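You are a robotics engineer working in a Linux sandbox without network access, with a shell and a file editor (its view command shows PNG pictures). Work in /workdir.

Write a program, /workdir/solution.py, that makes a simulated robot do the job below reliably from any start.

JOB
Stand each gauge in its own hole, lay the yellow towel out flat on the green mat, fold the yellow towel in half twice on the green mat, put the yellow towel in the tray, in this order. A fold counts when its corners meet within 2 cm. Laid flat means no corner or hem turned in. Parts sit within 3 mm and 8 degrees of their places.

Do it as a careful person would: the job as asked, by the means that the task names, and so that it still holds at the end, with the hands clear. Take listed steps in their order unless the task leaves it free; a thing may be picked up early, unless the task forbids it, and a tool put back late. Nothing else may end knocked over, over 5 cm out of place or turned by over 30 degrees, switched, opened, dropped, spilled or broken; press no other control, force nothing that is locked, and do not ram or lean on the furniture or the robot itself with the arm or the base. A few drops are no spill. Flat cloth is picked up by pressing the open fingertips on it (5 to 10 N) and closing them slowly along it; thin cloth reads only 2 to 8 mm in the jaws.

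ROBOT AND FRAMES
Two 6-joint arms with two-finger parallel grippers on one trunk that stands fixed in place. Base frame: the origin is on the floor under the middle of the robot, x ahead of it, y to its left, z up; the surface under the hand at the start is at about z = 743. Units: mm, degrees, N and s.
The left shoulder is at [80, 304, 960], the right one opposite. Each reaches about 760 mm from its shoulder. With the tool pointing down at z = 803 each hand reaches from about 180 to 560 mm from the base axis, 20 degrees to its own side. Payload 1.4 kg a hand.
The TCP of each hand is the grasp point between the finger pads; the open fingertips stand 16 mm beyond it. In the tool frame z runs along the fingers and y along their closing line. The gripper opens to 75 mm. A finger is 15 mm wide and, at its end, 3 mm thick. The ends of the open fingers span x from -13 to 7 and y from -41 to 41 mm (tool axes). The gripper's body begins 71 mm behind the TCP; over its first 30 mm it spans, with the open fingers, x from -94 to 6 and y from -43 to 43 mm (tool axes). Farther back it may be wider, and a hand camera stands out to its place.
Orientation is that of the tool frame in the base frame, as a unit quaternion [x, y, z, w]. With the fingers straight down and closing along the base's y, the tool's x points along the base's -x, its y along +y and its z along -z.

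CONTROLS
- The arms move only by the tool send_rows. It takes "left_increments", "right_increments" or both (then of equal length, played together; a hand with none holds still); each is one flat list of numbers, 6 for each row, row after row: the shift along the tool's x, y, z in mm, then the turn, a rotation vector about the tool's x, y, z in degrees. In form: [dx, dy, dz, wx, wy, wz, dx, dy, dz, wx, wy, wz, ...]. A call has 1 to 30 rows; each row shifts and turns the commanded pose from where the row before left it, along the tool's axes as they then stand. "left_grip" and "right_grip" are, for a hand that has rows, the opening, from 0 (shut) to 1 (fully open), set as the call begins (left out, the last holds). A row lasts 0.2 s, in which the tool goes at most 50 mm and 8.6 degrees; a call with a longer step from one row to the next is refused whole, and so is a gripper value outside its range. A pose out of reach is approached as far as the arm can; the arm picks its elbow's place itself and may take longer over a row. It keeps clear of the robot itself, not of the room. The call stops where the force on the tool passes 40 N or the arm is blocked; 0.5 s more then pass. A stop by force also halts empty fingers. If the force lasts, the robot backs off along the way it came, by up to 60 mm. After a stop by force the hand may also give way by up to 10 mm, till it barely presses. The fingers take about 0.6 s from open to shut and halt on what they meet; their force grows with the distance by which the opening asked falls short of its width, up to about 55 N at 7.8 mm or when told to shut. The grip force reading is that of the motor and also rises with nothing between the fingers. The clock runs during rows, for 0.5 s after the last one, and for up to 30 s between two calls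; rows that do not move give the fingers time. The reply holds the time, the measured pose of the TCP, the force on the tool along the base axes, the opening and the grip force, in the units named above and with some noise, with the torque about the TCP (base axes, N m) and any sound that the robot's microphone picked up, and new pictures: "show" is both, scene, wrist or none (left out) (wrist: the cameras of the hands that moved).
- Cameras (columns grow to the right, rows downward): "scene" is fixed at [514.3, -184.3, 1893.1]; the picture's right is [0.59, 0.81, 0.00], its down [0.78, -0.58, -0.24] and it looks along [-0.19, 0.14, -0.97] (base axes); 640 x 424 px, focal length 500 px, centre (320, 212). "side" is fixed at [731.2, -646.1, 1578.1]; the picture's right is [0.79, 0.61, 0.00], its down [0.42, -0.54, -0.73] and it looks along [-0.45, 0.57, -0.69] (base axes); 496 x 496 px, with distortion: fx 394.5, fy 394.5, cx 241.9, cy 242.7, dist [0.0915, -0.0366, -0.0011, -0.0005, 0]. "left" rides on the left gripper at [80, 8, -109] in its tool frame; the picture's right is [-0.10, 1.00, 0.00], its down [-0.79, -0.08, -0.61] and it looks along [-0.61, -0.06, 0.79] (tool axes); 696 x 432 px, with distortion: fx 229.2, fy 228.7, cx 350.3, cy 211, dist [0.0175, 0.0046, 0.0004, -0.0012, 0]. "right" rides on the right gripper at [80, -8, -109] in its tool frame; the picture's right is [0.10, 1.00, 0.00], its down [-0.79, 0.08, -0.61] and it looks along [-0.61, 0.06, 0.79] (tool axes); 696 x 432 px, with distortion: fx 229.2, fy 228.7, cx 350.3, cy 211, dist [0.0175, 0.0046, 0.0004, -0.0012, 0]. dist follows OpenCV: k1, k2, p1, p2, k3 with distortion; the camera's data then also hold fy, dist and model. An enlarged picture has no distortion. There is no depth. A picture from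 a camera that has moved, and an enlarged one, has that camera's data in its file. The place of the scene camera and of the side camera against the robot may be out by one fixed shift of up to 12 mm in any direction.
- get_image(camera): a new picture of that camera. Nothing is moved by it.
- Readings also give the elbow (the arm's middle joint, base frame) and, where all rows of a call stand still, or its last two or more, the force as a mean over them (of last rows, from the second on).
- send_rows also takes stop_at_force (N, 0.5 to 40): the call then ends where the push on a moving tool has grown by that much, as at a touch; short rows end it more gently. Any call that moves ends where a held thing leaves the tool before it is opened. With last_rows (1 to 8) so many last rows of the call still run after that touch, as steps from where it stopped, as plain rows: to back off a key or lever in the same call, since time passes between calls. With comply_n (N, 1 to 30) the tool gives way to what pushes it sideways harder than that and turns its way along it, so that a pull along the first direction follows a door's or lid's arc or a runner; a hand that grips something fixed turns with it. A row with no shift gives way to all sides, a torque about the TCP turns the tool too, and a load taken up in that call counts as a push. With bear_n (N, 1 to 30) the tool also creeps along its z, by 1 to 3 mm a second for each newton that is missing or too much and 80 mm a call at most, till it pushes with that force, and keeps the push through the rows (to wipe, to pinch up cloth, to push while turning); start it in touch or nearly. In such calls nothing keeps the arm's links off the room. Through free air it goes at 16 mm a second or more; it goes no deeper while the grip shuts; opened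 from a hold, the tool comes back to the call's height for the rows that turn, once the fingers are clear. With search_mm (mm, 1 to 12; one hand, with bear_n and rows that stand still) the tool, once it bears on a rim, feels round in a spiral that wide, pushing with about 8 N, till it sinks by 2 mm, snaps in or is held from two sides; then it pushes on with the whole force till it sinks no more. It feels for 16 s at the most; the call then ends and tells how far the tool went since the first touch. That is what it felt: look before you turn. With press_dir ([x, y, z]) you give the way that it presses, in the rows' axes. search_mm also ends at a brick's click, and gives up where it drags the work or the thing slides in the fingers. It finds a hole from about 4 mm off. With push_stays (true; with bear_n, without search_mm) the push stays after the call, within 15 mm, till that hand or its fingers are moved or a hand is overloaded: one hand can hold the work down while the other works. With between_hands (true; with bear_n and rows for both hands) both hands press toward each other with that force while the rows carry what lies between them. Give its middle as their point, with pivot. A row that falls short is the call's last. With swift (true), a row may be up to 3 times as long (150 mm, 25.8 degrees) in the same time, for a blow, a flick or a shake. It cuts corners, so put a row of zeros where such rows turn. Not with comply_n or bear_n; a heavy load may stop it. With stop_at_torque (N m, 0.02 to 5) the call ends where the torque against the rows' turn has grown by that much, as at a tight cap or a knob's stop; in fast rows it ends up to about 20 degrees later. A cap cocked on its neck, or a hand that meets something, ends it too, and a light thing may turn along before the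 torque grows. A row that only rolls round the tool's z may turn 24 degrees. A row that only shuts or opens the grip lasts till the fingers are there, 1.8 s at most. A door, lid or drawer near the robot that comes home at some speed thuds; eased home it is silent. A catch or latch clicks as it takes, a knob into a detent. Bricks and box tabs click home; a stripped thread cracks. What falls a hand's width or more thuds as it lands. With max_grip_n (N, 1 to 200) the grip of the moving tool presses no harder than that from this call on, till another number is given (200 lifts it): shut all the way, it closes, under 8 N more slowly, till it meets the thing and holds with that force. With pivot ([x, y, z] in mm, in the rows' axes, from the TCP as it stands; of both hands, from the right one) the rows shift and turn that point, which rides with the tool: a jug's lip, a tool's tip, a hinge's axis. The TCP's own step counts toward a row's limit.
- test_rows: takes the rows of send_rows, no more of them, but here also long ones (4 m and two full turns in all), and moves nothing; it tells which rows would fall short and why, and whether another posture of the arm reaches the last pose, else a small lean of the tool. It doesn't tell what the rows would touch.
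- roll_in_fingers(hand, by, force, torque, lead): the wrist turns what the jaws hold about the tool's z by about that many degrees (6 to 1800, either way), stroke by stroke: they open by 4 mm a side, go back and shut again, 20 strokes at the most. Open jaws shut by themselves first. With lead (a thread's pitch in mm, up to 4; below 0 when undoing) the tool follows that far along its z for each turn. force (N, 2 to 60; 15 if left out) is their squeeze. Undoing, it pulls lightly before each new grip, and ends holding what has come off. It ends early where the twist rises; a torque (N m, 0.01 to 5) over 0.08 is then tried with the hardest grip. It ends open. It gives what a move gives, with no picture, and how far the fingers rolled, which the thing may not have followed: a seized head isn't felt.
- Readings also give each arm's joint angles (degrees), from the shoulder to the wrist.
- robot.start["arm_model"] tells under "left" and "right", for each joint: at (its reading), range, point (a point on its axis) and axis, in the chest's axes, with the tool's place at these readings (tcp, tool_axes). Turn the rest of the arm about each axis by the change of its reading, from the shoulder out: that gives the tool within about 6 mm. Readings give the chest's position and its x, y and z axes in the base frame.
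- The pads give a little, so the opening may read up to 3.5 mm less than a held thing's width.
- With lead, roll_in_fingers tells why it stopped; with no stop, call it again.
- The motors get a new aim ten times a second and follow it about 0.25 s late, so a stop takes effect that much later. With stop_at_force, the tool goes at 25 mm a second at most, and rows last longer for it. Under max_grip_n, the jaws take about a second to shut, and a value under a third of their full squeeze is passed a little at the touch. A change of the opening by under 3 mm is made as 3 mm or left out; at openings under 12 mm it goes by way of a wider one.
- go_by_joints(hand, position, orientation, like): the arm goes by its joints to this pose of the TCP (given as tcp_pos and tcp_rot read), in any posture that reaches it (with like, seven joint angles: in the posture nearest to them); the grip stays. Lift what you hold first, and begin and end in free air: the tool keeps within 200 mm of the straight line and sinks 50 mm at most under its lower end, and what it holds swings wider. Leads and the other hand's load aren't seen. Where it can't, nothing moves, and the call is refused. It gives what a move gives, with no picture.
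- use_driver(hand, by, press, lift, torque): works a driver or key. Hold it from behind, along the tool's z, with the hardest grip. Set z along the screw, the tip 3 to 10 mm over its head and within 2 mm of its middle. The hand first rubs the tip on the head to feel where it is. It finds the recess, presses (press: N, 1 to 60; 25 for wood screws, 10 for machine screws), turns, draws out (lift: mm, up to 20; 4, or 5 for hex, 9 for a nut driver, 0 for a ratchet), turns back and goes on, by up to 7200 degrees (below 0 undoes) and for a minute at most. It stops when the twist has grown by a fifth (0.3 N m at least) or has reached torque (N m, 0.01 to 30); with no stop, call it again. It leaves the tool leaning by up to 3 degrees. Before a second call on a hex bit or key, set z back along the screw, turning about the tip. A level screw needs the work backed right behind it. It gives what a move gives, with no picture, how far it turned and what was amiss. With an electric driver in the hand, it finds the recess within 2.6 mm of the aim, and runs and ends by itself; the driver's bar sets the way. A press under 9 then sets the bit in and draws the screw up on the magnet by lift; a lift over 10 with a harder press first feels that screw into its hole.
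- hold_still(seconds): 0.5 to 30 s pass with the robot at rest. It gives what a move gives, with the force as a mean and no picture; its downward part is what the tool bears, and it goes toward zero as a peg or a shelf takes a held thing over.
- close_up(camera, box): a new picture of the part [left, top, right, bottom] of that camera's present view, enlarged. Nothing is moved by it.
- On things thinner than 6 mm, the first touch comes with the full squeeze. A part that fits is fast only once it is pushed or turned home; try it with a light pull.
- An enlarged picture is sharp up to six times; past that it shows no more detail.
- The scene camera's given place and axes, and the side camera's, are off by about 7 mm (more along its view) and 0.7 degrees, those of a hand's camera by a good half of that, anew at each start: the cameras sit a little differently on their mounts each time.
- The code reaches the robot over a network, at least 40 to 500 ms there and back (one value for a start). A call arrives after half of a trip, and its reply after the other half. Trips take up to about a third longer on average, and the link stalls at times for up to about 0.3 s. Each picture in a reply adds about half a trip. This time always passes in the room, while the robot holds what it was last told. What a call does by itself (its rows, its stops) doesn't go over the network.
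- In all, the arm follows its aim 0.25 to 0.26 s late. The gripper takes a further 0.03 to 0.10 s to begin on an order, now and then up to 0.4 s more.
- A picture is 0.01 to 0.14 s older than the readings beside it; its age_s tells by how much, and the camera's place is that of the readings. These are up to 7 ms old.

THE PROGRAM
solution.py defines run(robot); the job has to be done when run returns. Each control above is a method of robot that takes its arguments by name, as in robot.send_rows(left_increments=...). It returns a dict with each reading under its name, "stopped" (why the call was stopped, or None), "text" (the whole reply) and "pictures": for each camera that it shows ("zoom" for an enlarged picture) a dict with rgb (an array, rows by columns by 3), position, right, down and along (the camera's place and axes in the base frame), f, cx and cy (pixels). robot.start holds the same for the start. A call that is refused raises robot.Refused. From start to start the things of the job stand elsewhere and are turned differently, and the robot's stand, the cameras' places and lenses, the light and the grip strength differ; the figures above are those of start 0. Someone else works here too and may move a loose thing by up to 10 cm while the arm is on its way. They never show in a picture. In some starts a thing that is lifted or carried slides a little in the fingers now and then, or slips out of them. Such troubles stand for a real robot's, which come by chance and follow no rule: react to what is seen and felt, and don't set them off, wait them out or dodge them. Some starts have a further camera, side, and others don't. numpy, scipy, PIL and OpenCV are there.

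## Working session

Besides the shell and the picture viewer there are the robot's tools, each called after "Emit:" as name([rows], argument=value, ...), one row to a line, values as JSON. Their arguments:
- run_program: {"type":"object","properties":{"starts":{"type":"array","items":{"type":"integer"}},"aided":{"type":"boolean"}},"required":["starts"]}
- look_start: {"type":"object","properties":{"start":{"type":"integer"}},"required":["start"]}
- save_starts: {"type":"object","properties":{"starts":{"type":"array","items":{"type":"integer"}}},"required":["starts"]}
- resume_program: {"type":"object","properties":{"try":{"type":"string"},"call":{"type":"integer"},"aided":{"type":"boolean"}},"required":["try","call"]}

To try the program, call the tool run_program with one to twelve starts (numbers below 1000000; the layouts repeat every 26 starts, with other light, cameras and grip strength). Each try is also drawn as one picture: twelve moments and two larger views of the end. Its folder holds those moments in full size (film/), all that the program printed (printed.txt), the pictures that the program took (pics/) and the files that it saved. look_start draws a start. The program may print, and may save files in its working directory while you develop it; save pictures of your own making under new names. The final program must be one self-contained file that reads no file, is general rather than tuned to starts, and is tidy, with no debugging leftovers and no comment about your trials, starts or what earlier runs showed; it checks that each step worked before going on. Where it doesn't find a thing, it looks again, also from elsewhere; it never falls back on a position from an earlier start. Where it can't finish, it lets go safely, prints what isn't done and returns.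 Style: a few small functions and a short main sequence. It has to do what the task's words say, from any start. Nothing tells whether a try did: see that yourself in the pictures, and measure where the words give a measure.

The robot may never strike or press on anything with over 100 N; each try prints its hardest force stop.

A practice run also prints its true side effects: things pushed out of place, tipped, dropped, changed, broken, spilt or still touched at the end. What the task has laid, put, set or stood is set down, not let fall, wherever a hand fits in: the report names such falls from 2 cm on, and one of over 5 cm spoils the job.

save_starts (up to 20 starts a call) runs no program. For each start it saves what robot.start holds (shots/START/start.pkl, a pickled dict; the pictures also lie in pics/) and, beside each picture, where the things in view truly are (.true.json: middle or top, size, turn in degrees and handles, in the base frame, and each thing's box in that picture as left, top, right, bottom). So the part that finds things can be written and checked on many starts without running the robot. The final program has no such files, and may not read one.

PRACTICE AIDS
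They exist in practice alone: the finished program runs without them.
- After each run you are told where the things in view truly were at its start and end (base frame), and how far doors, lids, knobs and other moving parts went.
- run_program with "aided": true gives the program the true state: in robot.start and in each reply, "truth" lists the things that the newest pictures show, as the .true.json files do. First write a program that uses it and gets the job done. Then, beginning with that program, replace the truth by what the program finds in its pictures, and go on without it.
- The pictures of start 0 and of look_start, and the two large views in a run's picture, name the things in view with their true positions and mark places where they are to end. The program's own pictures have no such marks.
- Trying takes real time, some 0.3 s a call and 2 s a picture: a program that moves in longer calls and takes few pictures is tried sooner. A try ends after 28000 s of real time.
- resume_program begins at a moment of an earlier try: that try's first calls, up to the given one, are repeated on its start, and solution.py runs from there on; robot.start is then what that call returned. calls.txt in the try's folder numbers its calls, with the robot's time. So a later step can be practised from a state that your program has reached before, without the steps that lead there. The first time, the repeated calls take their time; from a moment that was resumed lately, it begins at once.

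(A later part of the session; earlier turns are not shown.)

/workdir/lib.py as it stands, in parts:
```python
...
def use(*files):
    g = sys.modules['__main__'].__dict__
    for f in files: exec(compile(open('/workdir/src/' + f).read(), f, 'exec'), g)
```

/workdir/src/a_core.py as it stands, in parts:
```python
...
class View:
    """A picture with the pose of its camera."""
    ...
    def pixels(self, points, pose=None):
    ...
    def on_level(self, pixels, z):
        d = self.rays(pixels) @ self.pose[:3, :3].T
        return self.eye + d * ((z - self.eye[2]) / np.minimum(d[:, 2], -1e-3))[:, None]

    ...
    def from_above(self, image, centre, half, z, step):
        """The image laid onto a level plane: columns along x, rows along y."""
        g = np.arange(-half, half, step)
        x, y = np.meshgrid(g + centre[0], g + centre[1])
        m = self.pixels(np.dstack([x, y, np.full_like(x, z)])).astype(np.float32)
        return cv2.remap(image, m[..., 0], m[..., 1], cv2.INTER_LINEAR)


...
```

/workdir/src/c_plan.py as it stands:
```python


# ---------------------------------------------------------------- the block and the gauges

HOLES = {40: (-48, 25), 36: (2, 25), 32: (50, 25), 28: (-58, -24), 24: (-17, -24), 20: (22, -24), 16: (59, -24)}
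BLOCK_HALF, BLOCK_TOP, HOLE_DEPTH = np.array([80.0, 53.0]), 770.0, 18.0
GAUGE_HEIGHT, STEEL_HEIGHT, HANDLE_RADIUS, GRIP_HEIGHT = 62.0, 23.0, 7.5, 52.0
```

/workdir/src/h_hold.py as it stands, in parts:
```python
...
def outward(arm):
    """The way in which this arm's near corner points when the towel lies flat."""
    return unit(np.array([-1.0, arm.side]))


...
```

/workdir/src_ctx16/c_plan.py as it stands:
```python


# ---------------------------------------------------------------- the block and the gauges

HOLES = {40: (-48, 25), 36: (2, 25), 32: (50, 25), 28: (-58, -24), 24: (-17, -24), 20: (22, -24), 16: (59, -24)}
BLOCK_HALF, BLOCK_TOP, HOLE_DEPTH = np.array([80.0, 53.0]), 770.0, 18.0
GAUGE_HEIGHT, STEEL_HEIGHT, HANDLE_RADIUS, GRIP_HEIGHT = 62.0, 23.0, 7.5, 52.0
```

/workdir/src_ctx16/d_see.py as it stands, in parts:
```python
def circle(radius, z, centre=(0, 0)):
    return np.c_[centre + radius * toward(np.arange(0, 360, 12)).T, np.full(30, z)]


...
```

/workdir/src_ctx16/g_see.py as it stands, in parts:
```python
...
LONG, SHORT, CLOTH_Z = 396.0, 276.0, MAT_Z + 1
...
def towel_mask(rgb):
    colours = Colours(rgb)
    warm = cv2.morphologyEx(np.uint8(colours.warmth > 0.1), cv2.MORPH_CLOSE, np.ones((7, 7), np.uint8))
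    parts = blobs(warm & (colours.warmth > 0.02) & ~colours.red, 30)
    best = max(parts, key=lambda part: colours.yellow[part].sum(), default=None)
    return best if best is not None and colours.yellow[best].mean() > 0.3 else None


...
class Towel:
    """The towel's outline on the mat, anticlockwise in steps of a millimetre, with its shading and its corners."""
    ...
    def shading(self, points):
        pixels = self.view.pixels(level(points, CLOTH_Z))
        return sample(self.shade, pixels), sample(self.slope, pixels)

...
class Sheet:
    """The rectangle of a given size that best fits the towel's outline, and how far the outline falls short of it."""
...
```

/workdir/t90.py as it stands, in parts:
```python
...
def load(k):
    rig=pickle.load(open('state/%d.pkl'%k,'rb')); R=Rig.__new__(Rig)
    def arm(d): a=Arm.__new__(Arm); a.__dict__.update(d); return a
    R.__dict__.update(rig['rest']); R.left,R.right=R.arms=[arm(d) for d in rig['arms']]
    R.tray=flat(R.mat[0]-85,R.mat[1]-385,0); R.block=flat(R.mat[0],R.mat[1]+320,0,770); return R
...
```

```bash
cd /workdir && cat u1.py u2.py | head -60
```

```text
import lib,sys,glob,pickle,numpy as np,cv2,os
lib.use('a_core.py','b_calib.py','c_plan.py','d_see.py','e_gauges.py','g_see.py','h_hold.py','i_fold.py','j_main.py','dev.py','y0.py','y4.py')
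from multiprocessing import Pool
def one(run):
    res=[]
    try: L=[e for e in LOAD(run) if e[0]=='towel']
    except Exception as e: return res
    for k,e in enumerate(L):
        t=e[3].get('yellow towel')
        if not t or t['lies_open']<0.9: continue
        v=e[2][0]; m=towel_mask(v.rgb)
        if m is None: continue
        tw=Towel('scene',v,m); sh=Sheet(tw,(SHORT,LONG))
        if tw.open<0.94 or sh.short.max()>16: continue
        NOW['truth']=e[3]; d,z=damage(); C=TC()
        o=[dist(C[:,:2],c).argmin() for c in sh.corners]
        res.append(dict(run=run,k=k,t=e[1],open=tw.open,lies=t['lies_open'],short=sh.short,blunt=sh.blunt,off=sh.off,dam=np.array(d)[o],z=np.array(z)[o],own=o,C=C[o],rim=tw.rim,middle=sh.middle,yaw=sh.yaw,corners=sh.corners,outward=sh.outward,view=dict(v.__dict__)))
    return res
if __name__=='__main__':
    runs=[r for r in sorted(glob.glob('runs/*')) if int(r[5:8])>=95 and os.path.exists(r+'/log.pkl')]
    with Pool(6) as p: R=sum(p.map(one,runs),[])
    pickle.dump(R,open('flats.pkl','wb')); print(len(runs),len(R))
import lib,pickle,numpy as np,cv2
lib.use('a_core.py','b_calib.py','c_plan.py','d_see.py','e_gauges.py','g_see.py','h_hold.py','i_fold.py','j_main.py','dev.py','y0.py','y4.py')
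R=pickle.load(open('flats.pkl','rb'))
R.sort(key=lambda r:r['dam'].max())
for r in R:
    if r['short'].max()<11.5: print(r['run'][5:].replace('_start',':'),r['t'].split()[1],'%.3f'%r['open'],'%.2f'%r['lies'],'sh',r['short'].round().astype(int),'bl',r['blunt'].round().astype(int),'off',int(r['off'].min()),'dam',r['dam'],'z',r['z'])
```

```bash
cd /workdir && cat > w4.py <<'EOF'
import lib,pickle,numpy as np,cv2
lib.use('a_core.py','b_calib.py','c_plan.py','d_see.py','e_gauges.py','g_see.py','h_hold.py','i_fold.py','j_main.py','dev.py','y0.py','y4.py')
R=pickle.load(open('flats.pkl','rb'))
R.sort(key=lambda r:r['dam'].max()); rows=[]
for r in R:
    if r['short'].max()>13: continue
    v=View.__new__(View); v.__dict__.update(r['view'])
    tw=Towel('scene',v,towel_mask(v.rgb)); sh=Sheet(tw,(SHORT,LONG))
    dark=[]; 
    for k in range(4):
        sg=np.sign(sh.outward[k]@sh.axes.T)
        pts=np.array([sh.tips[k]-a*sg[0]*sh.axes[0]-b*sg[1]*sh.axes[1] for a in range(0,44,2) for b in range(0,44-a,2)])
        inside=np.array([cv2.pointPolygonTest(tw.rim.astype(np.float32),(float(p[0]),float(p[1])),True) for p in pts])>4
        s,sl=tw.shading(pts[inside]); dark.append(np.percentile(s,97)-np.percentile(s,3))
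    rows.append((r,np.array(dark)))
    print(r['run'][5:].replace('_start',':'),r['t'].split()[1],'%.3f'%r['open'],'%.2f'%r['lies'],'sh',int(round(r['short'].max())),'bl',int(round(r['blunt'].max())),'off',int(r['off'].min()),'dark',int(100*max(dark)),'| dam',r['dam'].max(),'z',r['z'].max())
pickle.dump([(dict((k,v) for k,v in r.items() if k!='view'),d) for r,d in rows],open('flats2.pkl','wb'))
EOF
python3 w4.py | awk '{printf "%s%s", $0, (NR%2?"   ||   ":"\n")}'
```

```text
114:18 456s 1.008 1.00 sh 6 bl 9 off -3 dark 9 | dam 2 z 0   ||   124:8 655s 1.007 1.00 sh 6 bl 5 off -4 dark 8 | dam 2 z 7
125:12 502s 0.999 1.00 sh 5 bl 4 off -4 dark 6 | dam 2 z 6   ||   125:8 277s 0.997 0.99 sh 6 bl 7 off -4 dark 9 | dam 2 z 6
126:24 375s 0.996 0.99 sh 5 bl 6 off -5 dark 9 | dam 2 z 7   ||   125:7 522s 1.012 1.00 sh 5 bl 7 off -3 dark 16 | dam 3 z 11
126:13 1203s 0.996 0.99 sh 8 bl 5 off -5 dark 13 | dam 3 z 5   ||   126:15 855s 1.005 1.00 sh 4 bl 4 off -2 dark 14 | dam 3 z 11
126:24 635s 1.009 1.00 sh 7 bl 8 off -4 dark 8 | dam 3 z 7   ||   113:5 144s 0.993 0.98 sh 7 bl 9 off -5 dark 14 | dam 4 z 3
114:19 173s 1.001 1.00 sh 6 bl 8 off -4 dark 8 | dam 4 z 8   ||   114:24 289s 1.008 1.00 sh 7 bl 8 off -4 dark 14 | dam 4 z 3
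116:5 144s 0.993 0.98 sh 7 bl 9 off -5 dark 13 | dam 4 z 3   ||   117:5 144s 0.993 0.98 sh 7 bl 9 off -5 dark 13 | dam 4 z 3
120:20 311s 1.000 1.00 sh 7 bl 8 off -6 dark 14 | dam 4 z 15   ||   124:9 736s 0.985 0.99 sh 8 bl 5 off -7 dark 7 | dam 4 z 15
125:3 653s 0.999 1.00 sh 6 bl 5 off -5 dark 10 | dam 4 z 7   ||   119:20 278s 1.000 1.00 sh 7 bl 10 off -6 dark 26 | dam 5 z 21
120:20 283s 1.000 1.00 sh 7 bl 10 off -6 dark 26 | dam 5 z 21   ||   124:5 331s 0.981 0.97 sh 11 bl 12 off -8 dark 5 | dam 5 z 12
124:6 459s 0.996 0.99 sh 6 bl 11 off -4 dark 7 | dam 5 z 11   ||   125:6 456s 1.006 0.99 sh 7 bl 7 off -4 dark 11 | dam 5 z 13
126:18 455s 0.989 0.99 sh 10 bl 14 off -6 dark 8 | dam 5 z 8   ||   126:19 630s 0.992 0.99 sh 6 bl 7 off -5 dark 7 | dam 5 z 5
126:21 1063s 0.995 0.99 sh 12 bl 14 off -9 dark 13 | dam 5 z 0   ||   114:13 189s 0.991 0.99 sh 9 bl 12 off -7 dark 12 | dam 6 z 5
114:15 707s 1.004 0.99 sh 9 bl 10 off -6 dark 7 | dam 6 z 13   ||   120:20 339s 0.999 1.00 sh 11 bl 15 off -8 dark 22 | dam 6 z 9
120:20 363s 0.998 0.97 sh 13 bl 16 off -9 dark 23 | dam 6 z 7   ||   124:10 496s 0.987 0.99 sh 9 bl 8 off -7 dark 12 | dam 6 z 12
124:11 477s 0.980 0.99 sh 10 bl 6 off -6 dark 21 | dam 6 z 15   ||   124:11 536s 0.979 0.98 sh 11 bl 4 off -7 dark 14 | dam 6 z 12
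124:2 654s 0.982 0.97 sh 8 bl 11 off -6 dark 13 | dam 6 z 13   ||   125:12 133s 0.977 0.97 sh 8 bl 13 off -5 dark 9 | dam 6 z 12
126:14 679s 0.973 0.97 sh 10 bl 6 off -10 dark 7 | dam 6 z 4   ||   126:14 704s 0.973 0.97 sh 10 bl 5 off -10 dark 7 | dam 6 z 4
126:16 1108s 1.002 0.99 sh 8 bl 5 off -6 dark 7 | dam 6 z 7   ||   114:20 88s 0.999 1.00 sh 10 bl 14 off -6 dark 8 | dam 7 z 1
114:24 122s 0.964 0.96 sh 11 bl 10 off -15 dark 24 | dam 7 z 10   ||   126:13 1044s 0.976 0.98 sh 9 bl 4 off -10 dark 20 | dam 7 z 6
126:23 560s 0.984 0.99 sh 12 bl 4 off -9 dark 28 | dam 7 z 12   ||   126:23 596s 0.988 0.99 sh 8 bl 4 off -7 dark 15 | dam 7 z 7
114:14 450s 1.002 1.00 sh 9 bl 7 off -7 dark 22 | dam 8 z 4   ||   124:4 622s 0.972 0.97 sh 12 bl 9 off -11 dark 9 | dam 8 z 12
125:1 193s 1.002 0.99 sh 7 bl 9 off -6 dark 11 | dam 8 z 0   ||   125:10 456s 1.002 1.00 sh 13 bl 13 off -8 dark 11 | dam 8 z 16
126:13 1014s 0.975 0.98 sh 10 bl 4 off -11 dark 19 | dam 8 z 6   ||   126:18 668s 0.982 1.00 sh 7 bl 6 off -7 dark 9 | dam 8 z 4
126:22 683s 0.993 1.00 sh 8 bl 9 off -6 dark 8 | dam 8 z 12   ||   124:10 360s 0.956 0.96 sh 13 bl 12 off -11 dark 10 | dam 9 z 19
124:6 754s 1.001 1.00 sh 10 bl 14 off -6 dark 19 | dam 9 z 10   ||   124:8 467s 0.999 1.00 sh 9 bl 8 off -6 dark 24 | dam 9 z 10
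125:1 230s 0.981 0.99 sh 11 bl 8 off -9 dark 10 | dam 9 z 3   ||   125:2 355s 1.009 1.00 sh 9 bl 10 off -5 dark 5 | dam 9 z 13
126:14 1039s 0.987 0.97 sh 11 bl 8 off -8 dark 12 | dam 9 z 0   ||   126:21 990s 0.998 1.00 sh 9 bl 12 off -7 dark 14 | dam 9 z 4
103:8 165s 1.002 0.99 sh 9 bl 10 off -7 dark 17 | dam 10 z 5   ||   105:8 165s 1.002 0.99 sh 9 bl 10 off -7 dark 16 | dam 10 z 5
106:8 165s 1.002 0.99 sh 9 bl 10 off -7 dark 16 | dam 10 z 5   ||   107:8 165s 1.002 0.99 sh 9 bl 10 off -7 dark 16 | dam 10 z 5
108:8 165s 1.002 0.99 sh 9 bl 11 off -7 dark 16 | dam 10 z 5   ||   109:8 165s 1.002 0.99 sh 9 bl 11 off -7 dark 16 | dam 10 z 5
110:8 165s 1.002 0.99 sh 9 bl 10 off -7 dark 16 | dam 10 z 5   ||   115:8 165s 1.002 0.99 sh 9 bl 11 off -7 dark 16 | dam 10 z 5
124:4 722s 0.983 0.97 sh 12 bl 11 off -8 dark 38 | dam 10 z 9   ||   124:8 747s 1.002 1.00 sh 12 bl 11 off -10 dark 11 | dam 10 z 10
125:1 264s 1.001 1.00 sh 9 bl 18 off -5 dark 11 | dam 10 z 0   ||   125:8 120s 0.995 0.99 sh 12 bl 12 off -9 dark 14 | dam 10 z 10
126:18 828s 0.989 0.99 sh 10 bl 13 off -8 dark 14 | dam 10 z 0   ||   124:1 332s 0.995 1.00 sh 12 bl 12 off -8 dark 10 | dam 11 z 0
124:2 388s 0.970 0.96 sh 12 bl 9 off -11 dark 16 | dam 11 z 11   ||   124:6 138s 1.002 0.99 sh 12 bl 16 off -11 dark 10 | dam 11 z 5
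124:11 588s 0.991 0.99 sh 11 bl 14 off -7 dark 26 | dam 12 z 17   ||   124:12 134s 0.980 0.98 sh 7 bl 17 off -7 dark 16 | dam 12 z 3
124:9 587s 0.966 0.96 sh 12 bl 7 off -11 dark 10 | dam 13 z 18   ||   115:8 203s 0.977 0.98 sh 13 bl 9 off -9 dark 16 | dam 15 z 5
124:1 195s 0.989 0.99 sh 12 bl 5 off -9 dark 20 | dam 15 z 16   ||   126:24 534s 1.002 1.00 sh 13 bl 13 off -9 dark 20 | dam 15 z 11
114:20 413s 1.003 1.00 sh 12 bl 18 off -9 dark 10 | dam 16 z 2   ||   125:2 140s 0.986 0.98 sh 13 bl 13 off -15 dark 13 | dam 16 z 0
126:18 612s 0.967 0.98 sh 13 bl 5 off -10 dark 14 | dam 16 z 5   ||   125:1 356s 0.993 1.00 sh 11 bl 15 off -9 dark 16 | dam 17 z 1
114:24 219s 0.992 0.96 sh 12 bl 11 off -12 dark 31 | dam 18 z 5   ||   124:5 144s 0.987 0.99 sh 10 bl 14 off -8 dark 8 | dam 18 z 5
114:17 263s 0.988 0.99 sh 13 bl 13 off -11 dark 10 | dam 20 z 12   ||   125:2 276s 1.003 0.99 sh 13 bl 14 off -10 dark 13 | dam 21 z 16
114:22 376s 1.002 1.00 sh 12 bl 10 off -12 dark 20 | dam 24 z 8   ||   126:22 405s 0.961 0.95 sh 12 bl 15 off -15 dark 16 | dam 24 z 6
114:14 387s 0.995 0.99 sh 13 bl 7 off -17 dark 12 | dam 26 z 5   ||   125:1 515s 0.982 0.98 sh 6 bl 4 off -6 dark 7 | dam 27 z 6
126:18 859s 0.987 0.99 sh 11 bl 7 off -16 dark 11 | dam 27 z 0   ||   126:15 754s 0.999 0.99 sh 13 bl 11 off -11 dark 44 | dam 29 z 16
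114:14 641s 1.168 1.00 sh 6 bl 9 off -16 dark 157 | dam 36 z 9   ||   
```

```bash
cd /workdir && cat > w5.py <<'EOF'
import lib,pickle,numpy as np,cv2
lib.use('a_core.py','b_calib.py','c_plan.py','d_see.py','e_gauges.py','g_see.py','h_hold.py','i_fold.py','j_main.py','dev.py','y0.py','y4.py')
R=pickle.load(open('flats.pkl','rb')); ims=[]
for r in R:
    key=r['run'][5:].replace('_start',':')+' '+r['t'].split()[1]
    if key not in ('125:1 515s','126:14 679s','124:12 134s','125:1 193s'): continue
    v=View.__new__(View); v.__dict__.update(r['view'])
    im=v.from_above(v.rgb,r['middle'],230,744,0.7)[...,::-1].copy()[:,80:-80]
    for c in r['C']:
        p=(v.on_level(v.pixels(c[None]),744)[0][:2]-r['middle']+230)/0.7; cv2.circle(im,(int(p[0]-80),int(p[1])),3,(255,0,0),-1)
    cv2.putText(im,key,(5,15),0,0.5,(0,0,255),1); ims.append(im); print(key,r['short'],r['dam'],r['z'],r['C'])
cv2.imwrite('v/a.png',np.hstack(ims))
EOF
python3 w5.py
```

```text
124:12 134s [5.6 5.  4.8 6.6] [ 4  2  2 12] [0 0 3 2] [[ 306. -234.  744.]
 [ 579. -257.  744.]
 [ 601.  136.  747.]
 [ 336.  139.  746.]]
125:1 193s [ 4.2  4.9 -0.1  7.4] [4 2 3 8] [-3 -3  0  0] [[ 236.  117.  741.]
 [ 241. -157.  741.]
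 [ 632. -157.  744.]
 [ 621.  108.  744.]]
125:1 515s [6.4 6.4 2.8 3.5] [ 1  3  1 27] [6 0 3 3] [[ 321. -252.  750.]
 [ 591. -240.  744.]
 [ 575.  145.  747.]
 [ 312.  109.  747.]]
126:14 679s [3.5 4.1 9.6 5.1] [6 1 1 4] [2 4 2 0] [[ 301. -259.  746.]
 [ 574. -272.  748.]
 [ 582.  117.  746.]
 [ 314.  120.  744.]]
```

View /workdir/v/a.png

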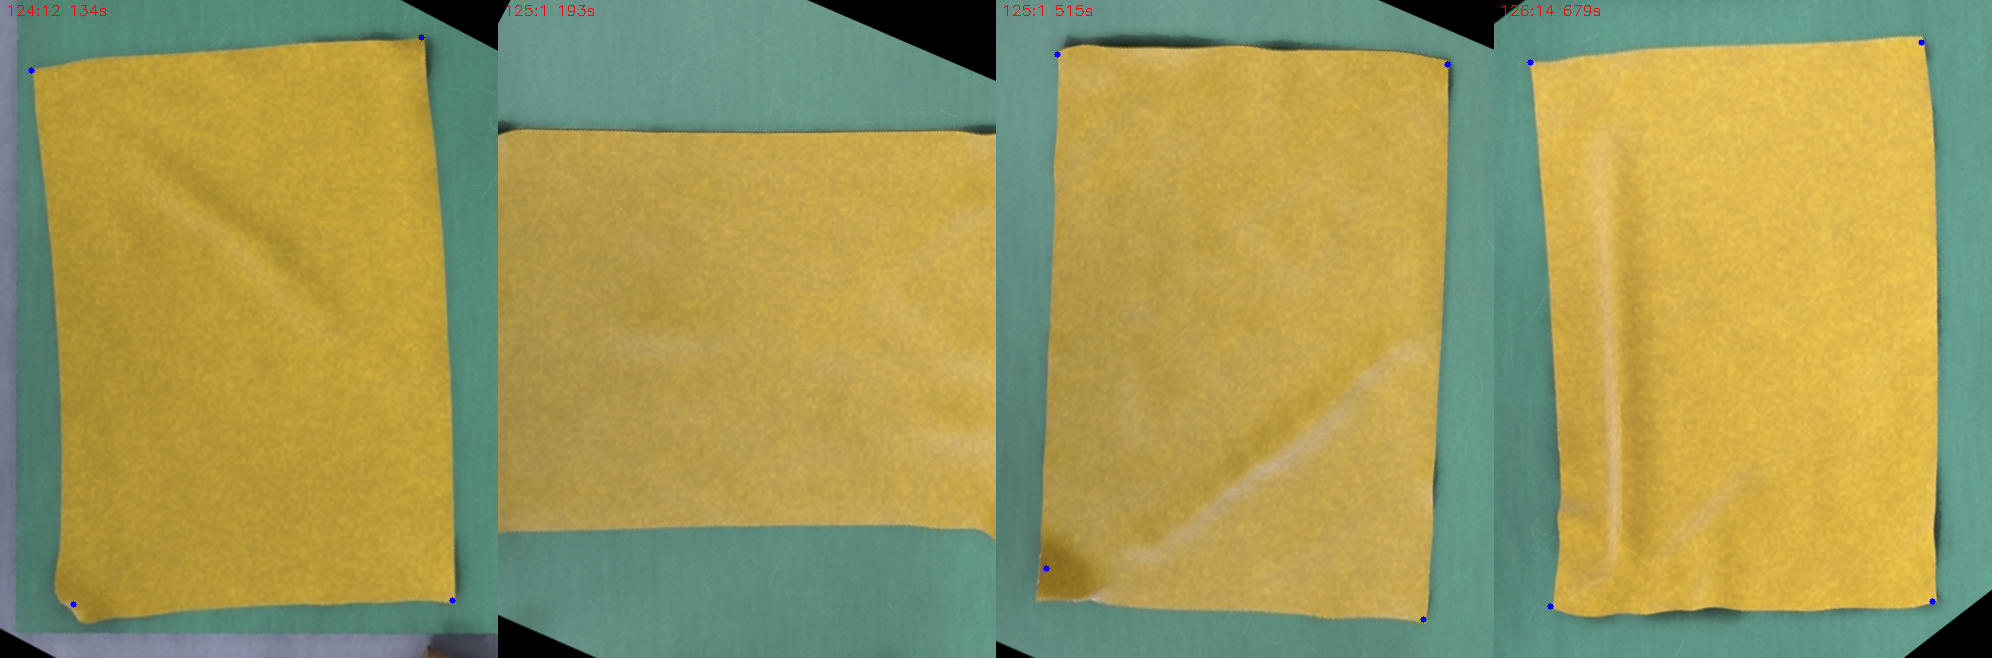

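```bash
cd /workdir && cat > w4.py <<'EOF'
import lib,pickle,numpy as np,cv2
lib.use('a_core.py','b_calib.py','c_plan.py','d_see.py','e_gauges.py','g_see.py','h_hold.py','i_fold.py','j_main.py','dev.py','y0.py','y4.py')
R=pickle.load(open('flats.pkl','rb'))
R.sort(key=lambda r:r['dam'].max()); rows=[]
for r in R:
    if r['short'].max()>11.5 or r['blunt'].max()>12.5: continue
    v=View.__new__(View); v.__dict__.update(r['view'])
    tw=Towel('scene',v,towel_mask(v.rgb)); sh=Sheet(tw,(SHORT,LONG))
    dark=[np.ptp(tw.shading(t-np.outer(np.arange(12,90,2),o))[0]) for t,o in zip(sh.tips,sh.outward)]
    print(r['run'][5:].replace('_start',':'),r['t'].split()[1],'%.3f'%r['open'],'sh',int(round(r['short'].max())),'bl',int(round(r['blunt'].max())),'dk',int(100*max(dark)),'dam',r['dam'].max(),'z',r['z'].max())
EOF
python3 w4.py | awk '{printf "%s%s", $0, (NR%3?"  ||  ":"\n")}'
```

```text
114:18 456s 1.008 sh 6 bl 9 dk 6 dam 2 z 0  ||  124:8 655s 1.007 sh 6 bl 5 dk 10 dam 2 z 7  ||  125:12 502s 0.999 sh 5 bl 4 dk 7 dam 2 z 6
125:8 277s 0.997 sh 6 bl 7 dk 6 dam 2 z 6  ||  126:24 375s 0.996 sh 5 bl 6 dk 9 dam 2 z 7  ||  125:7 522s 1.012 sh 5 bl 7 dk 14 dam 3 z 11
126:13 1203s 0.996 sh 8 bl 5 dk 12 dam 3 z 5  ||  126:15 855s 1.005 sh 4 bl 4 dk 10 dam 3 z 11  ||  126:24 635s 1.009 sh 7 bl 8 dk 8 dam 3 z 7
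113:5 144s 0.993 sh 7 bl 9 dk 11 dam 4 z 3  ||  114:19 173s 1.001 sh 6 bl 8 dk 8 dam 4 z 8  ||  114:24 289s 1.008 sh 7 bl 8 dk 11 dam 4 z 3
116:5 144s 0.993 sh 7 bl 9 dk 9 dam 4 z 3  ||  117:5 144s 0.993 sh 7 bl 9 dk 9 dam 4 z 3  ||  120:20 311s 1.000 sh 7 bl 8 dk 12 dam 4 z 15
124:9 736s 0.985 sh 8 bl 5 dk 7 dam 4 z 15  ||  125:3 653s 0.999 sh 6 bl 5 dk 7 dam 4 z 7  ||  119:20 278s 1.000 sh 7 bl 10 dk 20 dam 5 z 21
120:20 283s 1.000 sh 7 bl 10 dk 21 dam 5 z 21  ||  124:5 331s 0.981 sh 11 bl 12 dk 8 dam 5 z 12  ||  124:6 459s 0.996 sh 6 bl 11 dk 6 dam 5 z 11
125:6 456s 1.006 sh 7 bl 7 dk 10 dam 5 z 13  ||  126:19 630s 0.992 sh 6 bl 7 dk 10 dam 5 z 5  ||  114:13 189s 0.991 sh 9 bl 12 dk 11 dam 6 z 5
114:15 707s 1.004 sh 9 bl 10 dk 6 dam 6 z 13  ||  124:10 496s 0.987 sh 9 bl 8 dk 10 dam 6 z 12  ||  124:11 477s 0.980 sh 10 bl 6 dk 14 dam 6 z 15
124:11 536s 0.979 sh 11 bl 4 dk 11 dam 6 z 12  ||  124:2 654s 0.982 sh 8 bl 11 dk 9 dam 6 z 13  ||  126:14 679s 0.973 sh 10 bl 6 dk 16 dam 6 z 4
126:14 704s 0.973 sh 10 bl 5 dk 16 dam 6 z 4  ||  126:16 1108s 1.002 sh 8 bl 5 dk 11 dam 6 z 7  ||  114:24 122s 0.964 sh 11 bl 10 dk 19 dam 7 z 10
126:13 1044s 0.976 sh 9 bl 4 dk 9 dam 7 z 6  ||  126:23 596s 0.988 sh 8 bl 4 dk 9 dam 7 z 7  ||  114:14 450s 1.002 sh 9 bl 7 dk 16 dam 8 z 4
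125:1 193s 1.002 sh 7 bl 9 dk 8 dam 8 z 0  ||  126:13 1014s 0.975 sh 10 bl 4 dk 9 dam 8 z 6  ||  126:18 668s 0.982 sh 7 bl 6 dk 11 dam 8 z 4
126:22 683s 0.993 sh 8 bl 9 dk 8 dam 8 z 12  ||  124:8 467s 0.999 sh 9 bl 8 dk 19 dam 9 z 10  ||  125:1 230s 0.981 sh 11 bl 8 dk 8 dam 9 z 3
125:2 355s 1.009 sh 9 bl 10 dk 5 dam 9 z 13  ||  126:14 1039s 0.987 sh 11 bl 8 dk 13 dam 9 z 0  ||  126:21 990s 0.998 sh 9 bl 12 dk 18 dam 9 z 4
103:8 165s 1.002 sh 9 bl 10 dk 15 dam 10 z 5  ||  105:8 165s 1.002 sh 9 bl 10 dk 15 dam 10 z 5  ||  106:8 165s 1.002 sh 9 bl 10 dk 15 dam 10 z 5
107:8 165s 1.002 sh 9 bl 10 dk 15 dam 10 z 5  ||  108:8 165s 1.002 sh 9 bl 11 dk 15 dam 10 z 5  ||  109:8 165s 1.002 sh 9 bl 11 dk 15 dam 10 z 5
110:8 165s 1.002 sh 9 bl 10 dk 15 dam 10 z 5  ||  115:8 165s 1.002 sh 9 bl 11 dk 15 dam 10 z 5  ||  125:1 515s 0.982 sh 6 bl 4 dk 24 dam 27 z 6
126:18 859s 0.987 sh 11 bl 7 dk 12 dam 27 z 0  ||  114:14 641s 1.168 sh 6 bl 9 dk 144 dam 36 z 9  ||  
```

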